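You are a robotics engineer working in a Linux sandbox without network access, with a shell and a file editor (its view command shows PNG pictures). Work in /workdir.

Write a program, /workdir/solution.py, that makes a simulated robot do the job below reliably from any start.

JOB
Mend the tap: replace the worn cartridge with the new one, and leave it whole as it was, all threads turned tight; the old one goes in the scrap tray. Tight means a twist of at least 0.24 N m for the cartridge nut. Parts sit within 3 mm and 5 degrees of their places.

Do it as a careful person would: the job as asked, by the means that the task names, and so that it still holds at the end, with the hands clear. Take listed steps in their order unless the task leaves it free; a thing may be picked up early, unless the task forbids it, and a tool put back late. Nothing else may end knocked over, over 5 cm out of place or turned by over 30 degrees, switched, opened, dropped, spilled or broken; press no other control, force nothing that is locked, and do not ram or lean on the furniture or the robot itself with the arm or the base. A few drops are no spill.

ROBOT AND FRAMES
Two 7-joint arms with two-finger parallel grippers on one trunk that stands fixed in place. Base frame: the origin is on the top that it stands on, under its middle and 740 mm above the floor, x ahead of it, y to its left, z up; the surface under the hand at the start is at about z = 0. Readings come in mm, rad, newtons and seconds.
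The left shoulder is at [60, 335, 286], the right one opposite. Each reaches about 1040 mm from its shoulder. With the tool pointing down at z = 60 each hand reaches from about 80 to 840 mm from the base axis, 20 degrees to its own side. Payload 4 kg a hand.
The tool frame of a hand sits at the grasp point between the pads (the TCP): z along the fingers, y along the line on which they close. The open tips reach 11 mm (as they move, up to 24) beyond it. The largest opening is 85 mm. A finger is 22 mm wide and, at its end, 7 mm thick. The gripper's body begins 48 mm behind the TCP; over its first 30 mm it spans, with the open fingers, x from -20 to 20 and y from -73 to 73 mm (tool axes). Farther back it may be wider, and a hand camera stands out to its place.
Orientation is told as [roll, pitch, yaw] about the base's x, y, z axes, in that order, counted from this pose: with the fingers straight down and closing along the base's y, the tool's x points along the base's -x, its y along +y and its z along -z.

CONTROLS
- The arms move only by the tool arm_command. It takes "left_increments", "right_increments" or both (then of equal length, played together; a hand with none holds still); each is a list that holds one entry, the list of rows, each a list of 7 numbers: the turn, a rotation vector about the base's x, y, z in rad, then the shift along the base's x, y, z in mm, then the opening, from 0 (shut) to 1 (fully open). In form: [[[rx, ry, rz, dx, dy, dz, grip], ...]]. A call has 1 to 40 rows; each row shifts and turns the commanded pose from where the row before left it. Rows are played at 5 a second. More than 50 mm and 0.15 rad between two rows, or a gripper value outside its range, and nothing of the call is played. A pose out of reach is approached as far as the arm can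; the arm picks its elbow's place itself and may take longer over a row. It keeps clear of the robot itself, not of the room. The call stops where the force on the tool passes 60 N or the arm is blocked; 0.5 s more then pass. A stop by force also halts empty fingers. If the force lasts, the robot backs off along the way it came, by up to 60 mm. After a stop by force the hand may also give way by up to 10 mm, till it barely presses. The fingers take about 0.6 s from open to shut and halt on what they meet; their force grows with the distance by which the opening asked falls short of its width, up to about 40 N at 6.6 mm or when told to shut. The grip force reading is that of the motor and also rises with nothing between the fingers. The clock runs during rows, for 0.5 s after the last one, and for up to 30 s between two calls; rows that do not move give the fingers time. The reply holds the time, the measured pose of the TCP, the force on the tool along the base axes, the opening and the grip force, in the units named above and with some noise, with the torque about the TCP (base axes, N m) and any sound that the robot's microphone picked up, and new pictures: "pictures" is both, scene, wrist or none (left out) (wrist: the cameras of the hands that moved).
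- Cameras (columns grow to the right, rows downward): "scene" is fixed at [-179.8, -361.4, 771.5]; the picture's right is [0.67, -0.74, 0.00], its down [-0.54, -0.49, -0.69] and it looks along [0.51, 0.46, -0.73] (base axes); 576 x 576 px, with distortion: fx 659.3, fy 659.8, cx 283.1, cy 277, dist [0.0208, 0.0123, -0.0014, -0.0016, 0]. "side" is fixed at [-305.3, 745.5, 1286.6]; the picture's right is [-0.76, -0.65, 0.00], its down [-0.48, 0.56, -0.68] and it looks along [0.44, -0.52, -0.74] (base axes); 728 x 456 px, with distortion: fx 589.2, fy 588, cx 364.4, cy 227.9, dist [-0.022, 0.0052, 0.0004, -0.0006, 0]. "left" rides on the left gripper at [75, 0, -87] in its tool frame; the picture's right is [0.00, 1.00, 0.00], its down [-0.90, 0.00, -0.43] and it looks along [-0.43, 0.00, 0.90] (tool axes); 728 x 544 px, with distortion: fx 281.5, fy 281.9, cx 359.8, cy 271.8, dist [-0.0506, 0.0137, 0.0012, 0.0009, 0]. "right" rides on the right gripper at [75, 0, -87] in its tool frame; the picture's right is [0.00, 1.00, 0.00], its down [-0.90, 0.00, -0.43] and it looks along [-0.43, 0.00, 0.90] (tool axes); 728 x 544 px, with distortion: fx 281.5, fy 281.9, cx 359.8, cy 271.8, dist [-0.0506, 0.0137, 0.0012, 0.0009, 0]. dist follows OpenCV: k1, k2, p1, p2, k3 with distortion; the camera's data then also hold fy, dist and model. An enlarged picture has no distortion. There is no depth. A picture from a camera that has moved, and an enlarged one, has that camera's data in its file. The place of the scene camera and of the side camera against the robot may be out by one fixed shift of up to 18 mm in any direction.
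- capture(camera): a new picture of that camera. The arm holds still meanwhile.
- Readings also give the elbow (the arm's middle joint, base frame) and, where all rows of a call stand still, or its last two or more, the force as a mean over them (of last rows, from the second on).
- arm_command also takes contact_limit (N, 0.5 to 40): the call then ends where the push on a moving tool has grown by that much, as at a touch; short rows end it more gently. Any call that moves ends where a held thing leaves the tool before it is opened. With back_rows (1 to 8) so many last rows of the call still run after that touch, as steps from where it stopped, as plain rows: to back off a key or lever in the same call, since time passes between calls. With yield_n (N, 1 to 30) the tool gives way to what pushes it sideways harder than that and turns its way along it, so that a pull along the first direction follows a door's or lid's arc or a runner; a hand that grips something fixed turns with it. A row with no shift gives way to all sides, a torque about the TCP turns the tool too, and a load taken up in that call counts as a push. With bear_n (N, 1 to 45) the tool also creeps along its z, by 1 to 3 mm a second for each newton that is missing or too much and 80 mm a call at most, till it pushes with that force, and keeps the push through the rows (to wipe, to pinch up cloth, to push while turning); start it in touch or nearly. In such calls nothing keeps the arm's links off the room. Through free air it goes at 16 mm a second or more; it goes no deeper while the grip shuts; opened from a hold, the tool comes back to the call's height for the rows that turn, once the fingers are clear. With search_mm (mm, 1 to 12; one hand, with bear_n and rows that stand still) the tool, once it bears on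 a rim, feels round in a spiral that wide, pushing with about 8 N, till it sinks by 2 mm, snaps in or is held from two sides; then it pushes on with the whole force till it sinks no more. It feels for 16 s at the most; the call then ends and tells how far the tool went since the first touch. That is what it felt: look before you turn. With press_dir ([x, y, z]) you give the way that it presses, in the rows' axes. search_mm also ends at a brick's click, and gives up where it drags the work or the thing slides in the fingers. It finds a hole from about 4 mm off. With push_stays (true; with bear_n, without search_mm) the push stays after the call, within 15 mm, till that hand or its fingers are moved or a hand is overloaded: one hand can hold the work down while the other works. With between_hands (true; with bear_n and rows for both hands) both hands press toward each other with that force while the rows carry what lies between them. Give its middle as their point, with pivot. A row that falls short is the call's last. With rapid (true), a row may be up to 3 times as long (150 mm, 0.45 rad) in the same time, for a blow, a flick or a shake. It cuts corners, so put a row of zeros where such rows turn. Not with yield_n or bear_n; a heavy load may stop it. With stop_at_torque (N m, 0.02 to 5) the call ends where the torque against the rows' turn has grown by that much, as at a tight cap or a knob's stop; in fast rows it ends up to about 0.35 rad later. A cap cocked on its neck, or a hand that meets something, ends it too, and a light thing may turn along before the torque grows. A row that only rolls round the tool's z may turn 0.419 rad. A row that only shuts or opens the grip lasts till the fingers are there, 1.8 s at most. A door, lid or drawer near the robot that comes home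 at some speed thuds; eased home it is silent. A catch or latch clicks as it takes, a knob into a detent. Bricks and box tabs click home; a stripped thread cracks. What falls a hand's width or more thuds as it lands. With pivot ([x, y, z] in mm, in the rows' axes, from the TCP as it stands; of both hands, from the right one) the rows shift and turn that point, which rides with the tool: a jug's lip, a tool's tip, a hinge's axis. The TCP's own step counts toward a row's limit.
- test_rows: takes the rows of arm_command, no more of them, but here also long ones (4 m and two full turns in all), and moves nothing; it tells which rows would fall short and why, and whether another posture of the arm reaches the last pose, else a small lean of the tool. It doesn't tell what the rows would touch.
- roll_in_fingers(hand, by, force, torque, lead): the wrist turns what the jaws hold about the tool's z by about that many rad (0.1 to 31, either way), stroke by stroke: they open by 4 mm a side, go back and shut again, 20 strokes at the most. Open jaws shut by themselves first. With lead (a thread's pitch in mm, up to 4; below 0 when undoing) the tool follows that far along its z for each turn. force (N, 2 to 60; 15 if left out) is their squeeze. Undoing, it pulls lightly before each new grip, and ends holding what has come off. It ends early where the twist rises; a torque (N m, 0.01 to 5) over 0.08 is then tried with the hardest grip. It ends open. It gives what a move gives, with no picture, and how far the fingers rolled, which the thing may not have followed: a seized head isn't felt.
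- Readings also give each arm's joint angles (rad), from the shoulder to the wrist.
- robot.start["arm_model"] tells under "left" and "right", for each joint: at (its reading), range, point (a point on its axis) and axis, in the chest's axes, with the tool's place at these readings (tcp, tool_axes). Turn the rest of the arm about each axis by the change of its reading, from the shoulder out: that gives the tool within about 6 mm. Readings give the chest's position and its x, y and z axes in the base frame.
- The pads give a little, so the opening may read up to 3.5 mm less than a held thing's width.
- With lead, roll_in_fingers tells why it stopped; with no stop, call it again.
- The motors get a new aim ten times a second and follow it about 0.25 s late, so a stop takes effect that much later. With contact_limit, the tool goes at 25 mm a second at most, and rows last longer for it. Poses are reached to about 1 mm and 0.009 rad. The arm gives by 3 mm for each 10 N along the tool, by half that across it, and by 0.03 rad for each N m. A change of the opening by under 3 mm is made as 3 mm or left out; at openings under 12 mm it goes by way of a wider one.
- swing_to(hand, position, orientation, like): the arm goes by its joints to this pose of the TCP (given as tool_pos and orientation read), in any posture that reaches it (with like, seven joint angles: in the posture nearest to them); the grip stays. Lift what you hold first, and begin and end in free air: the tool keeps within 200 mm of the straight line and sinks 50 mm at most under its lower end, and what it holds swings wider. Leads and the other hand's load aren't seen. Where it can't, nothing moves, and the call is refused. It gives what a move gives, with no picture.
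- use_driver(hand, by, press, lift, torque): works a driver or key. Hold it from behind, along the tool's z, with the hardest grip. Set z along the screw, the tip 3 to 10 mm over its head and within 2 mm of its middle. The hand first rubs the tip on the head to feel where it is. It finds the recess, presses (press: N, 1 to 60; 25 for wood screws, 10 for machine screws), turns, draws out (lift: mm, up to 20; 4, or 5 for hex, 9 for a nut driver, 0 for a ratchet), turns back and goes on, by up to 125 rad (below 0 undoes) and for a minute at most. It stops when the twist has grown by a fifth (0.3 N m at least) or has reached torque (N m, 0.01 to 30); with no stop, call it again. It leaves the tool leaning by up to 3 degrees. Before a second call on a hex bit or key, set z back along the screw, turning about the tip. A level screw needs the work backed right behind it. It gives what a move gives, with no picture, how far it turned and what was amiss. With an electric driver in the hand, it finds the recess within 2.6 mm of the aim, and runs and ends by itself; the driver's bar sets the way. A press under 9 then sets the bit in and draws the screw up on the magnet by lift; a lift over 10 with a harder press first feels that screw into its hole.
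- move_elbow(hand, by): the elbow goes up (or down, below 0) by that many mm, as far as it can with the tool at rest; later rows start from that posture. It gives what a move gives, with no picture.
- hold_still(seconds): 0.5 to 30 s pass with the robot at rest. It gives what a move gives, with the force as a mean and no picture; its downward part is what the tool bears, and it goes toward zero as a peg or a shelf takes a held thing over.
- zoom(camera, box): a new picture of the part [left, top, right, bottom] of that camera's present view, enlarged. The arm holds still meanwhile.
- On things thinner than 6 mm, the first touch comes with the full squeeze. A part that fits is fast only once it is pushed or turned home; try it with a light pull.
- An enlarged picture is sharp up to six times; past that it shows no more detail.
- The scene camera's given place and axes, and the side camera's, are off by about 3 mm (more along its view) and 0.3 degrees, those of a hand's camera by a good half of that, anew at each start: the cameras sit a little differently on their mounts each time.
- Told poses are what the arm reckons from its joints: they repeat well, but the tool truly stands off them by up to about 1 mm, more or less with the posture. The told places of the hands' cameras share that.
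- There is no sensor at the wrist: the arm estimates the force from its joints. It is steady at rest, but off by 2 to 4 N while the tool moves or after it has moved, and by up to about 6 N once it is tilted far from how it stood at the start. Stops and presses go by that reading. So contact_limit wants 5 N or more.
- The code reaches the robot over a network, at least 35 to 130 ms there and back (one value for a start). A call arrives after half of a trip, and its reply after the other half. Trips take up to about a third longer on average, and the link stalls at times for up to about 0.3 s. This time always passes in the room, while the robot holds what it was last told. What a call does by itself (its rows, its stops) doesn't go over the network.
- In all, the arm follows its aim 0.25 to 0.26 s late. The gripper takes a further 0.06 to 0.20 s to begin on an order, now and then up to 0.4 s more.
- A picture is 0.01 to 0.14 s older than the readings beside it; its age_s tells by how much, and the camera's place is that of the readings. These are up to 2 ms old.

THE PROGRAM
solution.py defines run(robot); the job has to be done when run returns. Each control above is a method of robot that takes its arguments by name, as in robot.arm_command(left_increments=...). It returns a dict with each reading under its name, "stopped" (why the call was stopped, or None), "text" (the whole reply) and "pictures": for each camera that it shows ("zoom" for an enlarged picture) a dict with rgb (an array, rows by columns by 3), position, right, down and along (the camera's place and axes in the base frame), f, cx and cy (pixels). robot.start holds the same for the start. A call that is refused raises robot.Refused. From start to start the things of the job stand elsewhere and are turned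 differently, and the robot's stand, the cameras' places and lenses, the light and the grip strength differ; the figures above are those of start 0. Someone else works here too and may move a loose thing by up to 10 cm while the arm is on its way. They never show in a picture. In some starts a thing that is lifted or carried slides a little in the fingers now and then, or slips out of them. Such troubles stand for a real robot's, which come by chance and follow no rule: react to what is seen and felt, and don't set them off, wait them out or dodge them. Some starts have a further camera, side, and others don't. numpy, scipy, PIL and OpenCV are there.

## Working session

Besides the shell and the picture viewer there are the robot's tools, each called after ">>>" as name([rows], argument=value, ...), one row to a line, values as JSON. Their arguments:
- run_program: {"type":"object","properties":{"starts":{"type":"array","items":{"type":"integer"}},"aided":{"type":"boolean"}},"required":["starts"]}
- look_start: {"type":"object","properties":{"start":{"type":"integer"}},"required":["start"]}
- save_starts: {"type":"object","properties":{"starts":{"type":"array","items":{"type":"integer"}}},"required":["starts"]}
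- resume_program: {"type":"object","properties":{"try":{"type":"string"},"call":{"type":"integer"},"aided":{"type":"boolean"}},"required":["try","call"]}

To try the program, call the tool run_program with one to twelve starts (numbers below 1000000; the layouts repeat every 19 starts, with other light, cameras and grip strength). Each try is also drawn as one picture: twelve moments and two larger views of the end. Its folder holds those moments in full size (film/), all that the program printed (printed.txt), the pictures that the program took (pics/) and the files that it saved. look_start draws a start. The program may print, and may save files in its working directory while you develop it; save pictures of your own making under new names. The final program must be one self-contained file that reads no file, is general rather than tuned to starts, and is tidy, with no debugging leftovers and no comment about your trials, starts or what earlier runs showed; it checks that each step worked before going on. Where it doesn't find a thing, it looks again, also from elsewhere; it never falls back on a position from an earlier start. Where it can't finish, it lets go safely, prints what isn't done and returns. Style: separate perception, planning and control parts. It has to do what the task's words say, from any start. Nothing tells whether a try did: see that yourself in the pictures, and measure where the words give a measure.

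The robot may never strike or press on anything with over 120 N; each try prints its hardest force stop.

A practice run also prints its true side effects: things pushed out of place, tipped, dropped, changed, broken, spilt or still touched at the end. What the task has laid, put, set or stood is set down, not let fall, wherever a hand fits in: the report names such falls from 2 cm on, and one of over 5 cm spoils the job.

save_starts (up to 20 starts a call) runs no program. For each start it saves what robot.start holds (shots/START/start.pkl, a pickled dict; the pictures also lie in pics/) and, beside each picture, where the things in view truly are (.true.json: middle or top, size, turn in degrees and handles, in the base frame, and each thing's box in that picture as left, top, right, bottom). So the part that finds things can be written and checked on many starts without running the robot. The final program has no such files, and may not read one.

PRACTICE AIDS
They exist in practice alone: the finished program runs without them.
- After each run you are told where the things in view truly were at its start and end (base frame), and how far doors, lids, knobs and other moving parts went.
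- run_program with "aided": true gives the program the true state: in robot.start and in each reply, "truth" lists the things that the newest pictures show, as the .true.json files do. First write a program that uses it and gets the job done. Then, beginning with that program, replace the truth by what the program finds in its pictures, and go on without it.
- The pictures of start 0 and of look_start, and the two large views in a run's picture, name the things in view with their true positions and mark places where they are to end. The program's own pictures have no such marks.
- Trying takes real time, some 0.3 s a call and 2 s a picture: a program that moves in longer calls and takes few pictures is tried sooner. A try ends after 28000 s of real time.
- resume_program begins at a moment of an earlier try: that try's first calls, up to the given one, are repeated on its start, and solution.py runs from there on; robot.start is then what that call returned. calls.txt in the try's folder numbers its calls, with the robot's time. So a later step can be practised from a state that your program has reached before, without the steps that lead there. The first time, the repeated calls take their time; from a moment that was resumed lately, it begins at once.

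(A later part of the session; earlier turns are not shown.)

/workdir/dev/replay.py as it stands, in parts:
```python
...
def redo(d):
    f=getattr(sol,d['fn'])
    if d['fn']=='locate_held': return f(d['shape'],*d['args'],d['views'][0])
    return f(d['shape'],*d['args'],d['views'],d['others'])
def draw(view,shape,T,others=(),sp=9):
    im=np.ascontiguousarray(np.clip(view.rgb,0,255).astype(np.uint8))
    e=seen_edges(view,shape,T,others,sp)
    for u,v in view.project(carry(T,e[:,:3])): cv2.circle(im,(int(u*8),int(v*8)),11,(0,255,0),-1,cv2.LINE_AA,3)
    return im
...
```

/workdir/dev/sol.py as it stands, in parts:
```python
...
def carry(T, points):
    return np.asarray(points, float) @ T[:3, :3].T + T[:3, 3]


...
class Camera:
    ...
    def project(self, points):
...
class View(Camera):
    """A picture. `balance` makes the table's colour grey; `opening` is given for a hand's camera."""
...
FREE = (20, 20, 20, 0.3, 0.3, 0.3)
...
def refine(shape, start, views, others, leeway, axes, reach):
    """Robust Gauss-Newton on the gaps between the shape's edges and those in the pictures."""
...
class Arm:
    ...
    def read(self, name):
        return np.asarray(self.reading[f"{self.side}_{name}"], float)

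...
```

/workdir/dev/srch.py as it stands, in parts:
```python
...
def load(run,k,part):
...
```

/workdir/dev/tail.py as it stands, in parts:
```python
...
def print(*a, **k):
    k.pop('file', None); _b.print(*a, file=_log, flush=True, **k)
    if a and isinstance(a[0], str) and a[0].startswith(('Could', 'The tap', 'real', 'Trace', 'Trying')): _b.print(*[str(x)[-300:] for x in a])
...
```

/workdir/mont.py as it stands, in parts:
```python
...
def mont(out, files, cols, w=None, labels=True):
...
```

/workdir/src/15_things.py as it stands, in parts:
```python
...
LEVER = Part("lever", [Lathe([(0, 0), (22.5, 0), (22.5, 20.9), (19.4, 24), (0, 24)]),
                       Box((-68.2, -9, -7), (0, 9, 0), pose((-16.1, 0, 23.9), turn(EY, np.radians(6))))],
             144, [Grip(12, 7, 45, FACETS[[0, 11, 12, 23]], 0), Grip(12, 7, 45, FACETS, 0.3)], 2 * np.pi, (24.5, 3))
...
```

```bash
cd /workdir; sed -n 301,700p src/60_task.py
```

```text
        if not has_its_colour(part, T, views):
            return False
        self.world.places[part] = self.world.at_rest(part, T)
        del self.lost[part]
        return True

    def check_load(self):
        """Sees how the part sits in the fingers now; tells whether that is as before."""
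        arm = self.arm
        part, before = arm.load
        view = self.look_at(part, arm.pose @ before)
        fit = locate_held(part, view.hand @ before, view)
        if fit.support < SURE:
            raise Mishap(f"it does not show how the {part.name} sits in the fingers")
        arm.load = Load(part, nearest_alike(part, inverse(view.hand) @ fit.pose, before))
        return alike(before, arm.load.pose, 2.5, 0.06)

    def check_tray(self):
        """Sees from over the tray whether it is still there, and else finds it anew."""
        arm = self.arm
        T, others = self.world.places.pop(TRAY), self.world.others(TRAY)
        others.append((arm.load.part, arm.pose @ arm.load.pose))
        fit = locate(TRAY, [T], lattice(ticks_within(6, 3), ticks_within(6, 3), [0]), [arm.look()], others, STANDING, 3)
        if fit.support > 0.25 and apart(fit.pose, T)[0] < 6:
            self.world.places[TRAY] = T
            return True
        arm.go(raised(arm.pose, 280 - arm.pose[2, 3]))
        self.find_tray([arm.look()])
        return False

    # ---- Handling a part --------------------------------------------------------------

    def approach(self, part, targets, pitch=np.pi):
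        """Goes to stand off from the best grasp that takes the part to one of the targets; gives that grasp."""
        for _ in range(TRIES):
            grasp = self.planner.grasp(part, self.world.places[part], targets, pitch)
            if grasp is None:
                break
            hand = self.world.places[part] @ grasp.pose
            if self.travel(backed(hand, STAND_OFF), hand):
                return grasp
        return None

    def take_hold(self, part, grasp):
        """Shuts the fingers on the part ahead. None if it has moved and needs a new plan."""
        arm = self.arm
        believed = self.world.places[part]
        arm.jaws(grasp.width + grasp.gap)
        T = self.world.places[part] = self.world.at_rest(part, self.sight(part))
        distance, angle = apart(T, believed)
        cramped = np.isinf(self.planner.tightness(part, T, grasp._replace(reserve=grasp.reserve - 2)))
        if distance > 5 or angle > 0.15 or cramped:
            return None
        hand = T @ grasp.pose
        arm.go(backed(hand, 32))
        try:
            arm.go(hand, 5, contact_limit=9)
        except Mishap:
            self.lose(part, f"the fingers met something on their way round the {part.name}")
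        arm.settle(hand)
        arm.jaws(0)
        if not -7 < arm.opening - grasp.width < 2.5:
            self.lose(part, f"the fingers did not close on the {part.name} as they should")
        held = inverse(arm.pose) @ T
        return Load(part, shifted(held, -EY * carry(held, part.pivot)[1]))

    def pick(self, part, grasp):
        """Takes the part and lifts it clear; tells False if it had moved and needs a new plan."""
        arm = self.arm
        load = self.take_hold(part, grasp)
        if not load:
            return False
        if part is NUT and self.sits_level(NUT):
            self.unscrew(grasp.width)
        del self.world.places[part]
        arm.load, hand = load, arm.pose
        out = self.planner.way_out(hand, arm.opening, load)
        path = line(hand, raised(hand, STAND_OFF) if out is None else out, 3)
        arm.follow(path[:5] + path[-1:4:-3][::-1])
        self.check_load()
        return True

    def grip_nut_anew(self, width, way):
        """Moves the grip on by whole flats, so that the wrist can then turn a full stroke that way."""
        arm = self.arm
        hand = arm.pose
        back = way * FLATS[1] * np.floor((way * arm.reach.posture(hand)[3] + 2.5) / FLATS[1])
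        arm.jaws(width + JAW_GAP)
        arm.roll(-back)
        arm.raise_elbow()
        arm.settle(hand_down(np.r_[self.tap[:2, 3], hand[2, 3]], yaw_of(hand) - back))
        arm.jaws(0)

    def screw_down(self, width):
        """Turns the held nut on, stroke by stroke; tells whether it came to stand against the full twist."""
        arm = self.arm
        for _ in range(9):
            for angle, pitch, pace in ((STROKE, THREAD_PITCH, 0.15), (0.4, 0, 0.04)):
                self.grip_nut_anew(width, -1)
                roll = arm.reach.posture(arm.pose)[3]
                stop = arm.roll(-angle, pitch, pace, stop_at_torque=NUT_TORQUE)
                self.nut_turns += (roll - arm.reach.posture(arm.pose)[3]) / (2 * np.pi)
                if not stop:
                    break
            else:
                return True
        return False

    def unscrew(self, width):
        """Turns the held nut back, stroke by stroke, till a light pull takes it off its thread."""
        arm = self.arm
        for _ in range(9):
            self.grip_nut_anew(width, 1)
            hand, lead = arm.pose, THREAD_PITCH * STROKE / (2 * np.pi)
            arm.feel([raised(hand, 1)])
            if arm.roll(STROKE, THREAD_PITCH):
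                raise Mishap("the nut does not turn")
            low = arm.pose[2, 3]
            if not arm.feel(line(arm.pose, raised(arm.pose, 7), 1.5), contact_limit=9) and arm.pose[2, 3] > low + 4.5:
                return
            arm.feel([raised(arm.pose, hand[2, 3] + lead - arm.pose[2, 3])])
        raise Mishap("the nut does not come off its thread")

    def placing(self, targets):
        """The best of the targets for the load as it is held, or None."""
        load = self.arm.load
        placing = self.planner.placing(load.part, Grasp(inverse(load.pose), self.arm.opening, 0.3), targets)
        return placing and placing[1]

    def head_for(self, targets, height):
        """Carries the load to stand off from the best target that there is a way to; gives that target."""
        arm = self.arm
        for _ in range(2 * TRIES):
            target = self.placing(targets())
            if target is None:
                break
            if apart(arm.pose @ arm.load.pose, raised(target, height))[0] < 20:
                return target
            hand = target @ inverse(arm.load.pose)
            if self.travel(backed(hand, STAND_OFF), hand) and self.check_load():
                if targets != self.planner.scrapping or self.check_tray():
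                    return target
        raise Mishap(f"the {arm.load.part.name} can't be put there as it is held")

    def bring_over(self, targets, height):
        """Carries the load to so many mm over the best of the targets, and gives that target."""
        arm = self.arm
        for _ in range(5):
            target = self.head_for(targets, height)
            over = raised(target, height)
            arm.go(over @ inverse(arm.load.pose), 5, contact_limit=12)
            self.check_load()
            distance, angle = apart(arm.pose @ arm.load.pose, over)
            if distance < 2 and angle < 0.06:
                arm.settle(over @ inverse(arm.load.pose))
                return target
        raise Mishap(f"the {arm.load.part.name} keeps sliding in the fingers")

    def lower_to(self, target, force=6):
        """Lowers the load gently till it rests; gives how far over the target that is."""
        arm = self.arm
        arm.feel(line(arm.pose, raised(target, -2) @ inverse(arm.load.pose), 2), contact_limit=force)
        return (arm.pose @ arm.load.pose)[2, 3] - target[2, 3]

    def lower_into(self, seats):
        """Lowers the load into one of its seats, afresh where it catches; gives the pose it rests in."""
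        arm, part = self.arm, self.arm.load.part
        for force in (6, 8, 9):
            target = self.bring_over(seats, ENTRY[part] + 8)
            proud = self.lower_to(target, force)
            if proud < STANDS_PROUD[part]:
                return raised(target, proud if part is NUT else 0)
            arm.go(raised(arm.pose, ENTRY[part] + 8 - proud), 4)
        raise Mishap(f"the {part.name} stopped {proud:.1f} mm short of its seat")

    def release(self, T):
        self.world.places[self.arm.load.part] = T
        self.arm.let_go(self.arm.opening + JAW_GAP)
        self.arm.go(backed(self.arm.pose, STAND_OFF))

    def set_down(self, targets):
        """Puts the load on the best of the targets; if it has to go there tipped, it is to be looked for."""
        part = self.arm.load.part
        target = self.bring_over(targets, 12)
        if self.lower_to(target) > 3:
            raise Mishap(f"the {part.name} met something on its way down")
        if tilt_of(target) > 0.05:
            self.release(target)
            self.lost[part] = carry(self.world.places.pop(part), part.pivot)
        else:
            level = max(z for z in self.world.levels_near(target[:3, 3]) if z < target[2, 3] + 1)
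            self.release(raised(target, level - target[2, 3]))
            self.world.places[part] = self.sight(part)

    def park(self, spots):
        self.set_down(lambda: spots)

    def fetch(self, part, targets, pitch=np.pi):
        """Picks the part up so that it can go to one of the targets. Where one grasp can't do
        that, it stands the part on the table instead, and tells False."""
        if part in self.lost:
            self.search(part)
        self.make_way(*(self.world.places[thing][:3, 3] for thing in ((part, TRAY) if part is WORN else (part,))))
        grasp = self.approach(part, targets(), pitch)
        if grasp:
            return self.pick(part, grasp)
        spots = self.planner.parking(part, self.tap)
        if spots and tilt_of(self.world.places[part]) > 2:  # to turn it over, the hand needs room to lie down
            self.map_round(spots[0].pose)
            spots = self.planner.parking(part, self.tap)
        grasp = self.approach(part, spots)
        if grasp is None:
            self.make_room(part, spots)
        elif self.pick(part, grasp):
            self.park(spots)
        return False

    def make_room(self, part, spots):
        """For a part that can't be taken where it lies: maps the table round it more fully, and
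        if that shows no way either, drags the part into the open."""
        arm, T = self.arm, self.world.places[part]
        self.map_round(T)
        self.world.table.leave_out(part, T)
        if self.approach(part, spots):
            return
        arm.jaws(DRAG_OPENING)
        for hand, shift in () if self.on_tap(part) else self.planner.drags(part, spots):
            if self.travel(backed(hand, STAND_OFF), hand, shifted(hand, shift)):
                self.lost[part] = carry(shifted(self.world.places.pop(part), shift), part.pivot)
                arm.go(backed(hand, 10))
                arm.feel(line(arm.pose, hand, 2) + line(hand, raised(hand, -12), 2), contact_limit=7)
                arm.drag(shift)
                arm.go(backed(arm.pose, STAND_OFF))
                return
        raise Stuck(f"there is no way to take hold of the {part.name}")

    # ---- The steps --------------------------------------------------------------------

    def put_aside(self, part):
        def step():
            if part in self.lost:
                self.search(part)
            if not self.on_tap(part):
                return True
            if self.fetch(part, lambda: self.planner.parking(part, self.tap), 0.01):
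                self.park(self.planner.parking(part, self.tap))
            return False

        self.persist(step)

    def scrap(self):
        def step():
            if WORN in self.lost:
                self.search(WORN)
            in_tray = carry(inverse(self.world.places[TRAY]) @ self.world.places[WORN], WORN.middle)
            if np.all(np.abs(in_tray) < (55, 40, 45)):
                return True
            if self.fetch(WORN, self.planner.scrapping):
                self.set_down(self.planner.scrapping)
            return False

        self.persist(step)

    def put_on(self, part):
        def seats():
            turns = np.arange(0, 2 * np.pi, np.pi / 6) if part in (NUT, DOME) else [0]
            return [Target(self.seat(part) @ upright((0, 0, 0), a), 0.5 * (a > 0)) for a in turns]

        def step():
            if not self.fetch(part, seats, 0.3):
                return False
            self.arm.snapped = False
            T = self.lower_into(seats)
            if part is LEVER:
                self.arm.press(SNAP_FORCES[0])
            self.release(T)
            if part in (DOME, LEVER):
                self.snap_home(part)
            self.check_seated(part)

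        self.persist(step)

    def snap_home(self, part):
        """Pushes on the part's top with both fingertips till it is heard to snap."""
        arm = self.arm
        for force in SNAP_FORCES:
            if arm.snapped:
                return
            top = raised(self.seat(part), part.solids[0].rims[:, 1].max() + tip_reach(22))
            hand = min((top @ hand_down((0, 0, 0), a) for a in (0, np.pi)), key=arm.reach.strain)
            arm.jaws(22)
            if self.travel(raised(hand, 40), hand):
                arm.go(raised(hand, STANDS_PROUD[part] + 2))
                arm.feel(line(arm.pose, hand, 1.5), contact_limit=6)
                arm.press(force)
                arm.go(raised(hand, STAND_OFF))
        if not arm.snapped:
            raise Mishap(f"the {part.name} has not snapped home")

    def check_seated(self, part):
        """Sees that the part sits in the tap, and the right way round. What has snapped home is level."""
        self.arm.jaws(max(self.arm.opening, 60))
        T = self.world.places[part] = self.sight(part, standing=part in (DOME, LEVER))
        askew = abs(wrap(yaw_of(T) - yaw_of(self.tap))) > np.radians(MOST_SKEW.get(part, 180))
        if askew or not self.sits_level(part):
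            raise Mishap(f"the {part.name} is not in its seat")
        if part is not NUT:
            self.world.places[part] = self.seat(part)

    def fasten(self):
        def step():
            if NUT in self.lost:
                self.search(NUT)
            if not self.sits_level(NUT):
                self.put_on(NUT)
                self.nut_turns = 0
            grasp = self.approach(NUT, [Target(self.world.places[NUT])], 0.01)
            if not grasp or not self.take_hold(NUT, grasp):
                return False
            tight = self.screw_down(grasp.width)
            self.arm.let_go(grasp.width + JAW_GAP)
            self.arm.go(backed(self.arm.pose, STAND_OFF))
            if tight and self.nut_turns > THREAD_TURNS - 0.5:
                self.world.places[NUT] = self.seat(NUT)
                return True
            print("Trying again: the nut has not run down its whole thread.")
            self.put_aside(NUT)
            return False

        self.persist(step)

    def sits_level(self, part):
        off = inverse(self.seat(part)) @ self.world.places[part]
        return tilt_of(off) < 0.075 and norm(off[:2, 3]) < 3 and -3 < off[2, 3] < STANDS_PROUD[part]

    def on_tap(self, part):
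        T = self.world.places[part]
        return norm(T[:2, 3] - self.tap[:2, 3]) < 45 and T[2, 3] > 70

    def stand_clear(self):
        if self.arm.load:
            self.recover()
        self.arm.feel(line(self.arm.pose, raised(self.arm.pose, max(1, 300 - self.arm.pose[2, 3]))))


def nearest_alike(part, T, like):
    """Of the poses in which the part is the same as at T, the one nearest to `like`."""
    if part.dots is not None:
        return T
    spin = yaw_of(inverse(T) @ like)
    return T @ upright((0, 0, 0), spin - wrap(spin, part.period) if part.period else spin)


def run(robot):
    mender = Mender(robot)
    steps = mender.steps()
    for done, (name, step) in enumerate(steps):
        try:
            step()
        except (Stuck, Mishap) as trouble:
            print(f"Could not {name}: {trouble}.")
            print("Not done: " + "; ".join(name for name, _ in steps[done:]) + ".")
            break
    else:
        print("The tap is mended.")
    try:
        mender.stand_clear()
    except Mishap as mishap:
        print(f"Could not draw the hand clear: {mishap}.")
```

```bash
cd /workdir; cat build.sh dev/tail.py dev/res.sh dev/state.py dev/replay.py; cat /tmp/t4.py; cat /tmp/flip.py; ls runs | tail -20
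```

```text
#!/bin/bash
cd /workdir; cat src/[0-9]*.py > dev/sol.py
if [ "$1" = final ]; then cp dev/sol.py solution.py; else cat dev/sol.py dev/tail.py > solution.py; fi
python3 -c "import ast;ast.parse(open('solution.py').read())"

# ---------------------------------------------------------------- development only
import sys as _sys, time as _time, pickle as _pickle, traceback as _tb
np.set_printoptions(precision=2, suppress=True, linewidth=220)
import builtins as _b
_log = open('log.txt', 'w')
def print(*a, **k):
    k.pop('file', None); _b.print(*a, file=_log, flush=True, **k)
    if a and isinstance(a[0], str) and a[0].startswith(('Could', 'The tap', 'real', 'Trace', 'Trying')): _b.print(*[str(x)[-300:] for x in a])
FOOT0, FOOT1 = ARM_FEET
_G = globals(); _n = [0]; _ctx = {}
def _name(s): return next((k for k in ('LEVER','DOME','NUT','NEW','WORN','SLAB','BLOCK','TRAY','SPOUT','BODY','TRUNK','LEAFLET','FOOT0','FOOT1','OTHER_HAND') if _G[k] is s), '?')
def _P(T): return '(%.2f %.2f %.2f|y%.1f t%.1f)' % (*T[:3,3], np.degrees(yaw_of(T)), np.degrees(min(tilt_of(T),np.pi-tilt_of(T)) if T[2,2]<-.999 else tilt_of(T)))
def _draw(view, shape, T, others):
    im = np.ascontiguousarray(np.clip(view.rgb,0,255).astype(np.uint8))
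    e = seen_edges(view, shape, T, others, 9)
    for u, v in view.project(carry(T, e[:, :3])): cv2.circle(im, (int(u*8), int(v*8)), 12, (0,255,0), -1, cv2.LINE_AA, 3)
    return im
def _wrap_loc(fn):
    f = _G[fn]
    def g(part, *a, **k):
        t0=_time.time(); r = f(part, *a, **k); _n[0] += 1
        views = [x for x in a if isinstance(x, View)] or [x for x in a if isinstance(x, list) and x and isinstance(x[0], View)][0]
        others = next((x for x in a if isinstance(x, list) and x and isinstance(x[0], tuple)), [])
        extra = ''
        if fn == 'locate_held':
            h0, h1 = inverse(views[0].hand) @ a[0], inverse(views[0].hand) @ r.pose
            extra = 'moved %s %s' % (carry(h1,part.pivot)-carry(h0,part.pivot), np.degrees(rotation_between(h0, h1)))
        print('  #%d %s %s %s s=%.2f %s [%.1fs]' % (_n[0], fn[7:], _name(part), _P(r.pose), r.support, extra, _time.time()-t0))
        cv2.imwrite('f%02d_%s_%s.jpg' % (_n[0], fn[7:], _name(part)), np.hstack([cv2.resize(_draw(v, part, r.pose, others), (546,408), interpolation=cv2.INTER_AREA) for v in views])[..., ::-1], [1, 80])
        _pickle.dump(dict(fn=fn, part=_name(part), args=[x for x in a if isinstance(x, np.ndarray) or (isinstance(x,list) and x and isinstance(x[0],(int,float)))], others=[(_name(s), T) for s, T in others], views=[v._src for v in views], result=tuple(r)), open('f%02d.pkl' % _n[0], 'wb'))
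        return r
    _G[fn] = g
for _f in ('locate_standing','locate_near','locate_held','locate_anyhow'): _wrap_loc(_f)
_vi = View.__init__
def _vinit(self, picture, slant, balance=1.0, opening=None):
    _vi(self, picture, slant, balance, opening)
    self._src = dict(picture={k: v for k, v in picture.items() if k != 'rgb'}, slant=slant, balance=balance, opening=opening, jpg=cv2.imencode('.jpg', picture['rgb'], [1, 96])[1])
View.__init__ = _vinit
_call = Arm.call
def _c(self, control, **a):
    r = _call(self, control, **a); _ctx['calls'] = _ctx.get('calls', 0) + 1
    ex = [l for l in self.reading['text'].split('\n') if l and not l.startswith(('left_','right_','t:','chest','stop')) and 'joints allow' not in l]
    opts = {k: v for k, v in a.items() if 'increments' not in k and k != 'hand'}
    if opts or r or ex or VERBOSE:
        print('    t%.0f %s %s %s w%.1f F%s q%s %s %s' % (self.reading['t'], self.side[0] + ' ' + control[:4], opts, _P(self.pose), self.opening, self.read('wrist_force'), self.read('joint angles'), (r or '')[:100], [e[:150] for e in ex] or ''))
    return r
Arm.call = _c
def _wrap_m(cls, fn, show):
    f = getattr(cls, fn)
    def g(self, *a, **k):
        t0=_time.time(); r = f(self, *a, **k); print(' ', fn, show(self, a, r), '[%.1fs]' % (_time.time()-t0)); return r
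    setattr(cls, fn, g)
_wrap_m(Planner, 'grasp', lambda s, a, r: (_name(a[0]), r and ('w%.0f p%.0f c%.1f' % (r.width, np.degrees(r.pitch), r.cost), _P(s.world.places[a[0]] @ r.pose))))
_wrap_m(Planner, 'parking', lambda s, a, r: (len(r), sorted({(round(t.pose[0,3]), round(t.pose[1,3]), round(float(t.cost),1)) for t in r}, key=lambda x: x[2])[:3]))
_wrap_m(Mender, 'lower_to', lambda s, a, r: '%.2f %s' % (r, _P(s.arm.pose @ s.arm.load.pose)))
def _map(s):
    h = s.world.table.ceiling; im = cv2.applyColorMap(np.clip(h/400*255,0,255).astype(np.uint8), cv2.COLORMAP_JET); im = cv2.resize(im, None, fx=4, fy=4, interpolation=0)
    for sh, T in s.world.others():
        for p in carry(T, sh.skin): cv2.circle(im, (int((p[1]+900)*.4), int((p[0]+300)*.4)), 0, (255,255,255))
    for a in s.arms.values():
        cv2.line(im, *[(int((p[1]+900)*.4), int((p[0]+300)*.4)) for p in (a.reach.shoulder, a.pose[:3,3])], (255,0,255), 2)
    cv2.imwrite('map.png', im[::-1, ::-1])
    return s.arm.side, _P(s.tap), {_name(k): _P(T) for k, T in s.world.others() if _name(k) in ('TRAY','BLOCK','NEW','SPOUT','LEAFLET')}
_wrap_m(Mender, 'survey', lambda s, a, r: _map(s))
_travel = Mender.travel
def _tr(self, goal, *onward):
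    t0 = _time.time(); r = _travel(self, goal, *onward)
    if not r: print('  travel failed', _P(self.arm.pose), '->', _P(goal), 'routes', len(list(itertools.islice(self.planner.routes(self.arm.pose, goal, self.arm.opening, self.arm.load), 4))), _ctx.get('test', '')[:200], '[%.1fs]' % (_time.time()-t0))
    return r
Mender.travel = _tr
_cal = calibrate
def calibrate(s):
    r = _cal(s); print('  calibrate', len(s), r[0][:3,3], np.degrees(rotation_between(pose(), r[0])), r[1], '%.2f' % r[2]); return r
class _Pk(_pickle.Pickler):
    def persistent_id(self, o):
        if isinstance(o, Shape): return _name(o) if _name(o) != '?' else None
        if o is _ctx.get('robot'): return 'robot'
class _Un(_pickle.Unpickler):
    def persistent_load(self, k): return _ctx['robot'] if k == 'robot' else _G[k]
    def find_class(self, m, n): return _G[n] if n in _G and isinstance(_G[n], type) and not m.startswith(('numpy', 'builtins')) else super().find_class(m, n)
class _Count:
    def __init__(self, r): self._r, self.start, self.Refused, self.n = r, r.start, r.Refused, 0
    def __getattr__(self, k):
        f = getattr(self._r, k)
        def g(**a):
            self.n += 1; r = f(**a)
            if k == 'test_rows': _ctx['test'] = r['text']
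            if r.get('t', 0) > self.start.get('t', 0) + CAP: raise KeyboardInterrupt('time cap')
            return r
        return g
import types as _types
_mod = _types.ModuleType('devsol'); _mod.__dict__.update(_G); _sys.modules['devsol'] = _mod
for _o in list(_G.values()):
    if isinstance(_o, type) and _o.__module__ == __name__: _o.__module__ = 'devsol'
_steps = Mender.steps
def _msteps(self):
    out = []
    for k, (name, step) in enumerate(_steps(self)):
        def g(k=k, name=name, step=step):
            if RESUME and k <= RESUME[1]:
                if k == RESUME[1]:
                    self.__dict__.update(_Un(open(RESUME[0] + '/state%d.pkl' % k, 'rb')).load())
                    self.surveyed = dict(self.surveyed)
                    for a in self.arms.values(): a.reading = self.robot.start
                return
            step()
            for v in self.panorama + [a.first_view for a in self.arms.values()]: v.blurs = {}
            if SAVE: _Pk(open('state%d.pkl' % k, 'wb')).dump(self.__dict__)
            print('== step %d done (%s) call %d t=%.0f' % (k, name, self.robot.n, self.arm.reading['t']))
        out.append((name, g))
    return out
Mender.steps = _msteps
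_mi = Mender.__init__
def _minit(self, robot):
    if RESUME: self.robot = robot
    else: _mi(self, robot)
Mender.__init__ = _minit
RESUME = None
SAVE = True
CAP = 2000
_run = run
VERBOSE = True
def run(robot):
    t0 = _time.time()
    robot = _ctx['robot'] = _Count(robot)
    try: _run(robot)
    except (Exception, KeyboardInterrupt): print('Traceback', _tb.format_exc())
    import resource
    print('real %.0fs cpu %.0fs calls %d mem %d MB' % (_time.time()-t0, _time.process_time(), _ctx.get('calls', 0), resource.getrusage(resource.RUSAGE_SELF).ru_maxrss / 1024))
FORCE_DRAG = False
_ap = Mender.approach; _forced = {}
def _app(self, part, targets, pitch=np.pi):
    if FORCE_DRAG and not self.on_tap(part) and _forced.get(part, 0) < 3:
        _forced[part] = _forced.get(part, 0) + 1; return None
    return _ap(self, part, targets, pitch)
Mender.approach = _app
#!/bin/bash
# dev/res.sh run step [extra.py]
cd /workdir; ./build.sh
sed "s#^RESUME = None#RESUME = ('/workdir/runs/$1', $2)#" dev/tail.py > /tmp/tail.py && cat dev/sol.py /tmp/tail.py $3 > solution.py; grep "== step $2" runs/$1/log.txt
import sys,time,glob,pickle,collections; sys.path[:0]=['/workdir/dev','/workdir']
from replay import *
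class Un(pickle.Unpickler):
    def persistent_load(self,k): return None if k=='robot' else getattr(sol,k)
    def find_class(self,m,n): return getattr(sol,n) if m=='devsol' else super().find_class(m,n)
def state(run,k):
    m=Mender.__new__(Mender); m.__dict__.update(Un(open(glob.glob('/workdir/runs/%s*/state%d.pkl'%(run,k))[0],'rb')).load()); return m
def why(pl,part,T,grasp):
    w=pl.world; hand,wide=T@grasp.pose,grasp.width+JAW_GAP
    c=[[round(float(w.clearance(s,hand,[part])),1) for s in gripper(round(o))] for o in (wide,grasp.width)]
    hover=backed(hand,STAND_OFF)
    return c, round(float(min(pl.room(S,wide,None,[part]) for S in line(hand,hover,20))),1), 'hov %.1f'%pl.reach.strain(hover), pl.way_out(hand,grasp.width,Load(part,inverse(grasp.pose))) is not None, 'tight %.2f'%pl.tightness(part,T,grasp)
def remap(m):
    """rebuilds the map of an old state with the present code"""
    old=m.world.table; t=TableMap()
    for v in m.panorama+[a.first_view for a in m.arms.values()]: t.add(v)
    t.lowest=np.minimum(t.lowest,old.lowest); t.modelled=old.modelled; m.world.table=t
    for s in (TRUNK,*ARM_FEET): m.world.places[s]=pose(); t.leave_out(s,pose())
    T=find_leaflet(m.tap,m.panorama,[]); m.world.places[LEAFLET]=T; t.leave_out(LEAFLET,T)
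    m.arm.reach.barred=[]; return m
def mapim(m):
    h=m.world.table.ceiling; im=cv2.applyColorMap(np.clip(h/400*255,0,255).astype(np.uint8),cv2.COLORMAP_JET); im=cv2.resize(im,None,fx=3,fy=3,interpolation=0)
    for sh,T in m.world.others():
        for p in carry(T,sh.skin): cv2.circle(im,(int((p[1]+900)*.3),int((p[0]+300)*.3)),0,(255,255,255))
    return im[::-1,::-1]
import sys,time,glob,pickle; sys.path[:0]=['/workdir/dev','/workdir']
import numpy as np,cv2,sol
from sol import *; from mont import mont
sol.FOOT0,sol.FOOT1=ARM_FEET
np.set_printoptions(precision=2,suppress=True,linewidth=200)
def P(T): return '(%.2f %.2f %.2f|y%.1f t%.1f)' % (*T[:3,3], np.degrees(yaw_of(T)), np.degrees(tilt_of(T)))
def rec(run,n):
    d=pickle.load(open(glob.glob('/workdir/runs/%03d_*/f%02d.pkl'%(run,n))[0],'rb'))
    d['views']=[View(dict(v['picture'],rgb=cv2.imdecode(v['jpg'],1)),v['slant'],v['balance'],v['opening']) for v in d['views']]
    d['shape']=getattr(sol,d['part']); d['others']=[(getattr(sol,k),T) for k,T in d['others']]
    return d
def redo(d):
    f=getattr(sol,d['fn'])
    if d['fn']=='locate_held': return f(d['shape'],*d['args'],d['views'][0])
    return f(d['shape'],*d['args'],d['views'],d['others'])
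def draw(view,shape,T,others=(),sp=9):
    im=np.ascontiguousarray(np.clip(view.rgb,0,255).astype(np.uint8))
    e=seen_edges(view,shape,T,others,sp)
    for u,v in view.project(carry(T,e[:,:3])): cv2.circle(im,(int(u*8),int(v*8)),11,(0,255,0),-1,cv2.LINE_AA,3)
    return im
def dims(cases,make,d0,reaches=(1.5,1,.8,.7,.7)):
    """cases: list of [views,T,others,free(6 flags)]; joint fit of dims and poses"""
    d=np.array(d0,float)
    for reach in reaches:
        Js=[];rs=[];ws=[]; sh=make(d); alts=[make(d+1e-4*e) for e in np.eye(len(d))]
        for ci,(views,T,others,free) in enumerate(cases):
            for v in views:
                eye=carry(inverse(T),v.eye); E=sh.edges(eye,1.0); Pts=carry(T,E[:,:3])
                keep=v.shows(v.project(Pts),4)&(sh.distance(E[:,:3])>-.3)&~v.hidden(Pts,[(sh,T),*others])
                if keep.sum()<3: continue
                f,n,w=match_edges(v,E[keep],T,reach); s=v.scale(Pts.mean(0))
                res=lambda Q:np.sum((v.project(Q[keep])-f)*n,1)/s
                r0=res(Pts); J=np.zeros((len(r0),len(d)+6*len(cases)))
                for k,a in enumerate(alts):
                    E2=a.edges(eye,1.0)
                    if len(E2)==len(E): J[:,k]=(res(carry(T,E2[:,:3]))-r0)*1e4
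                g=np.stack([(res(Pts+.01*e)-r0)*100 for e in np.eye(3)],1)
                J[:,len(d)+6*ci:len(d)+6*ci+6]=np.hstack([g,np.cross(Pts[keep]-T[:3,3],g)/20])*free
                Js.append(J); rs.append(r0); ws.append(w/(1+(r0/.2)**2))
        J,r,W=np.vstack(Js),np.concatenate(rs),np.concatenate(ws)
        x=-np.linalg.solve(J.T@(J*W[:,None])+np.eye(J.shape[1])*.3,J.T@(r*W)); d+=x[:len(d)]
        for ci,c in enumerate(cases):
            y=x[len(d)+6*ci:][:6]; c[1]=nudged(c[1],c[1][:3,3],y[:3],y[3:]/20)
    print(d,'rms %.3f'%np.sqrt((W*r*r).sum()/W.sum()),[P(c[1]) for c in cases]); return make(d)
import sys; sys.path.insert(0,'/workdir/dev')
from state import *
def rec2(run,n):
    d=pickle.load(open('/workdir/runs/%s/f%02d.pkl'%(run,n),'rb'))
    d['views']=[View(dict(v['picture'],rgb=cv2.imdecode(v['jpg'],1)),v['slant'],v['balance'],v['opening']) for v in d['views']]
    d['shape']=getattr(sol,d['part']); d['others']=[(getattr(sol,k),T) for k,T in d['others']]
    return d
ims=[]
for n in (54,56,57,4,5,7):
    d=rec2('044_start78',n); t=time.time(); f=redo(d); print(n,P(d['result'][0]),'%.2f'%d['result'][1],'->',P(f.pose),'%.2f'%f.support,'%.0fs'%(time.time()-t),flush=True)
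    if n>50: ims+=[draw(v,LEVER,f.pose) for v in d['views']][:3]
mont('/tmp/m.png',ims,3,500)
_po = Mender.put_on; _done = []
def _flip(self, part):
    def targets():
        out = []
        for t in self.planner.parking(part, self.tap)[::12]:
            for yaw in np.arange(12) * np.pi / 6:
                for spin in (FLATS if part is NUT else FACETS[::2]):
                    T = pose(t.pose[:3, 3], turn(EZ, yaw) @ turn(EY, np.radians(120)) @ turn(EZ, -spin))
                    out.append(Target(raised(T, 20 - carry(T, part.skin)[:, 2].min()), t.cost))
        return out
    def step():
        ts = targets()
        if not self.fetch(part, lambda: ts): return False
        self.set_down(lambda: ts)
        self.search(part)
        _b.print('flipped', part.name, _P(self.world.places[part]))
    self.persist(step)
def _put_on(self, part):
    if part is not NEW and part not in _done:
        _done.append(part); _flip(self, part)
    _po(self, part)
Mender.put_on = _put_on
CAP = 2500
036_start65
038_start66
038_start67
038_start68
038_start69
038_start70
038_start71
038_start72
039_start60
040_start60
041_start71
042_start60
043_start60
044_start73
044_start74
044_start75
044_start76
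044_start77
044_start78
044_start79
```

```bash
cd /workdir; grep -n "anyhow\|Trying\|== step" runs/044_start78/log.txt | cut -c1-170 | tail -40; python3 - <<'E'
import sys; sys.path.insert(0,'/workdir/dev')
from state import *
def rec2(run,n):
    d=pickle.load(open('/workdir/runs/%s/f%02d.pkl'%(run,n),'rb'))
    d['views']=[View(dict(v['picture'],rgb=cv2.imdecode(v['jpg'],1)),v['slant'],v['balance'],v['opening']) for v in d['views']]
    d['shape']=getattr(sol,d['part']); d['others']=[(getattr(sol,k),T) for k,T in d['others']]
    return d
ims=[]
for n in (54,56):
    d=rec2('044_start78',n); f=redo(d); print(n,f.pose,f.support, d['args'])
    print(carry(f.pose,LEVER.skin)[:,2].min(), carry(f.pose,[(-84,-9,31),(-84,9,31),(-84,-9,24),(-84,9,24)]))
    ims+=[draw(v,LEVER,f.pose) for v in d['views']][:3]
mont('/tmp/m.png',ims,3,600)
E
```

```text
22:  #1 anyhow NEW (554.22 -47.51 -0.86|y-161.6 t0.1) s=0.65  [0.9s]
24:== step 0 done (find the tap, the tray and the new cartridge) call 46 t=70
39:Trying again: the lever has slipped out of the fingers.
49:  #4 anyhow LEVER (134.61 -29.39 18.40|y168.8 t87.1) s=0.27  [30.3s]
53:  #5 anyhow LEVER (228.10 -53.03 16.93|y102.3 t80.2) s=0.29  [27.9s]
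57:  #6 anyhow LEVER (131.57 -115.85 21.30|y101.2 t112.3) s=0.25  [25.1s]
65:  #7 anyhow LEVER (725.90 -386.73 27.10|y112.0 t116.0) s=0.19  [20.4s]
69:  #8 anyhow LEVER (676.47 -219.52 36.52|y145.3 t66.1) s=0.25  [20.5s]
75:  #9 anyhow LEVER (139.66 -31.41 26.77|y-108.1 t111.8) s=0.26  [20.6s]
81:  #10 anyhow LEVER (142.44 -204.95 24.53|y168.7 t176.5) s=0.55  [21.6s]
82:== step 1 done (take off the lever) call 150 t=400
108:== step 2 done (take off the dome cover) call 173 t=454
178:== step 3 done (unscrew the nut) call 240 t=580
202:== step 4 done (put the worn cartridge in the scrap tray) call 267 t=613
225:== step 5 done (put in the new cartridge) call 289 t=647
294:== step 6 done (screw the nut tight) call 357 t=772
307:Trying again: the dome cover has slipped out of the fingers.
317:  #40 anyhow DOME (128.71 -33.48 30.68|y175.1 t86.5) s=0.31  [2.5s]
323:  #41 anyhow DOME (524.97 -77.19 0.03|y179.4 t0.2) s=0.63  [0.6s]
354:== step 7 done (push on the dome cover) call 433 t=902
392:  #52 anyhow LEVER (136.07 -29.83 18.52|y-168.3 t92.8) s=0.27  [29.0s]
396:  #53 anyhow LEVER (182.14 -91.42 23.95|y61.0 t97.1) s=0.27  [28.8s]
401:  #54 anyhow LEVER (511.64 -186.53 21.61|y-163.1 t89.8) s=0.42  [23.4s]
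409:  #55 anyhow LEVER (715.90 -315.54 42.75|y45.5 t115.8) s=0.25  [23.6s]
414:  #56 anyhow LEVER (512.45 -185.99 22.86|y12.8 t91.1) s=0.40  [23.3s]
420:  #57 anyhow LEVER (520.57 -215.01 34.03|y-35.8 t105.9) s=0.22  [21.3s]
426:  #58 anyhow LEVER (726.11 -361.90 27.78|y109.1 t114.2) s=0.18  [22.0s]
54 [[  -0.33   -0.06   -0.94  511.67]
 [   0.93    0.15   -0.33 -186.47]
 [   0.17   -0.99    0.     21.59]
 [   0.      0.      0.      1.  ]] 0.5073515582167313 [array([ 511.31, -204.49,   15.  ]), [0.0]]
-1.2135170777873157 [[ 510.59 -276.32   16.68]
 [ 509.52 -273.53   -1.08]
 [ 517.18 -273.98   16.65]
 [ 516.12 -271.19   -1.1 ]]
56 [[  -0.34   -0.04   -0.94  512.43]
 [   0.93    0.16   -0.34 -186.  ]
 [   0.16   -0.99   -0.02   22.82]
 [   0.      0.      0.      1.  ]] 0.4010047700601271 [array([ 505.31, -192.49,   15.  ]), [0.0]]
-0.2195770062578113 [[ 511.79 -275.83   17.53]
 [ 511.12 -272.98   -0.23]
 [ 518.38 -273.47   17.66]
 [ 517.71 -270.62   -0.1 ]]
```

View /tmp/m.png

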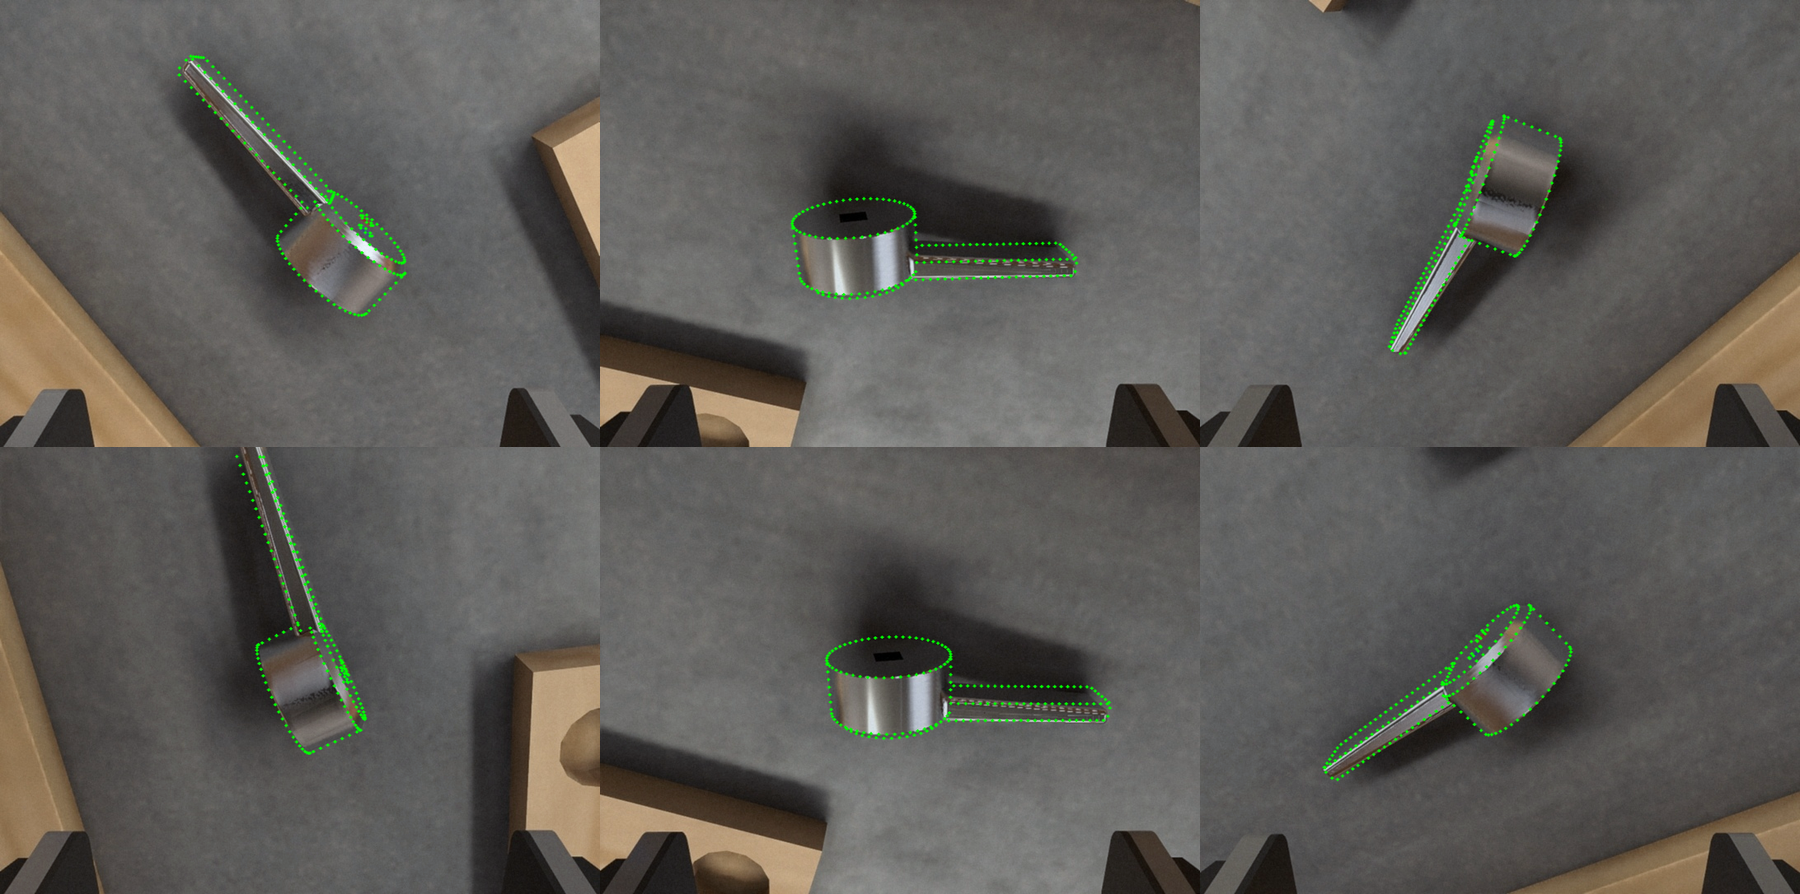

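```bash
cd /workdir; cat > /tmp/t5.py <<'E'
import sys; sys.path.insert(0,'/workdir/dev')
from state import *
def rec2(run,n):
    d=pickle.load(open('/workdir/runs/%s/f%02d.pkl'%(run,n),'rb'))
    d['views']=[View(dict(v['picture'],rgb=cv2.imdecode(v['jpg'],1)),v['slant'],v['balance'],v['opening']) for v in d['views']]
    d['shape']=getattr(sol,d['part']); d['others']=[(getattr(sol,k),T) for k,T in d['others']]
    return d
E
python3 - <<'E'
exec(open('/tmp/t5.py').read())
a,b=rec2('044_start78',54),rec2('044_start78',56)
T=np.array([[-0.33,-0.06,-0.94,511.67],[0.93,0.15,-0.33,-186.47],[0.17,-0.99,0,21.59],[0,0,0,1]]); T[:3,:3]=Rotation.from_matrix(T[:3,:3]).as_matrix()
vs=a['views']+b['views']
f=refine(LEVER,T,vs,[],FREE,np.eye(3),2); print(f.pose,f.support)
for v in vs: print('%.2f'%refine(LEVER,f.pose,[v],[],FREE,np.eye(3),1.5).support, end=' ')
print()
f2=refine(LEVER,f.pose,b['views'],[],FREE,np.eye(3),1.5); print(f2.pose,f2.support)
ims=[]
for v in (vs[0],vs[1],vs[3]):
    c=v.project(carry(f.pose,LEVER.middle)).astype(int)
    raw=np.clip(v.rgb*1.3,0,255).astype(np.uint8); o=draw(v,LEVER,f.pose,sp=14)
    for im in (raw,o):
        im=np.pad(im,((300,300),(300,300),(0,0)))[c[1]+300-200:c[1]+300+200,c[0]+300-200:c[0]+300+200]
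        ims.append(cv2.resize(im,None,fx=2,fy=2,interpolation=cv2.INTER_CUBIC))
mont('/tmp/m.png',ims[::2]+ims[1::2],3,660)
pickle.dump(f.pose,open('/tmp/side.pkl','wb'))
E
```

```text
[[  -0.33   -0.07   -0.94  511.73]
 [   0.93    0.16   -0.34 -186.33]
 [   0.18   -0.98    0.01   21.81]
 [   0.      0.      0.      1.  ]] 0.4458606060942938
0.51 0.54 0.50 0.55 0.53 0.54 
[[  -0.32   -0.07   -0.94  512.02]
 [   0.93    0.17   -0.33 -186.22]
 [   0.19   -0.98    0.01   22.6 ]
 [   0.      0.      0.      1.  ]] 0.43389856033294527
```

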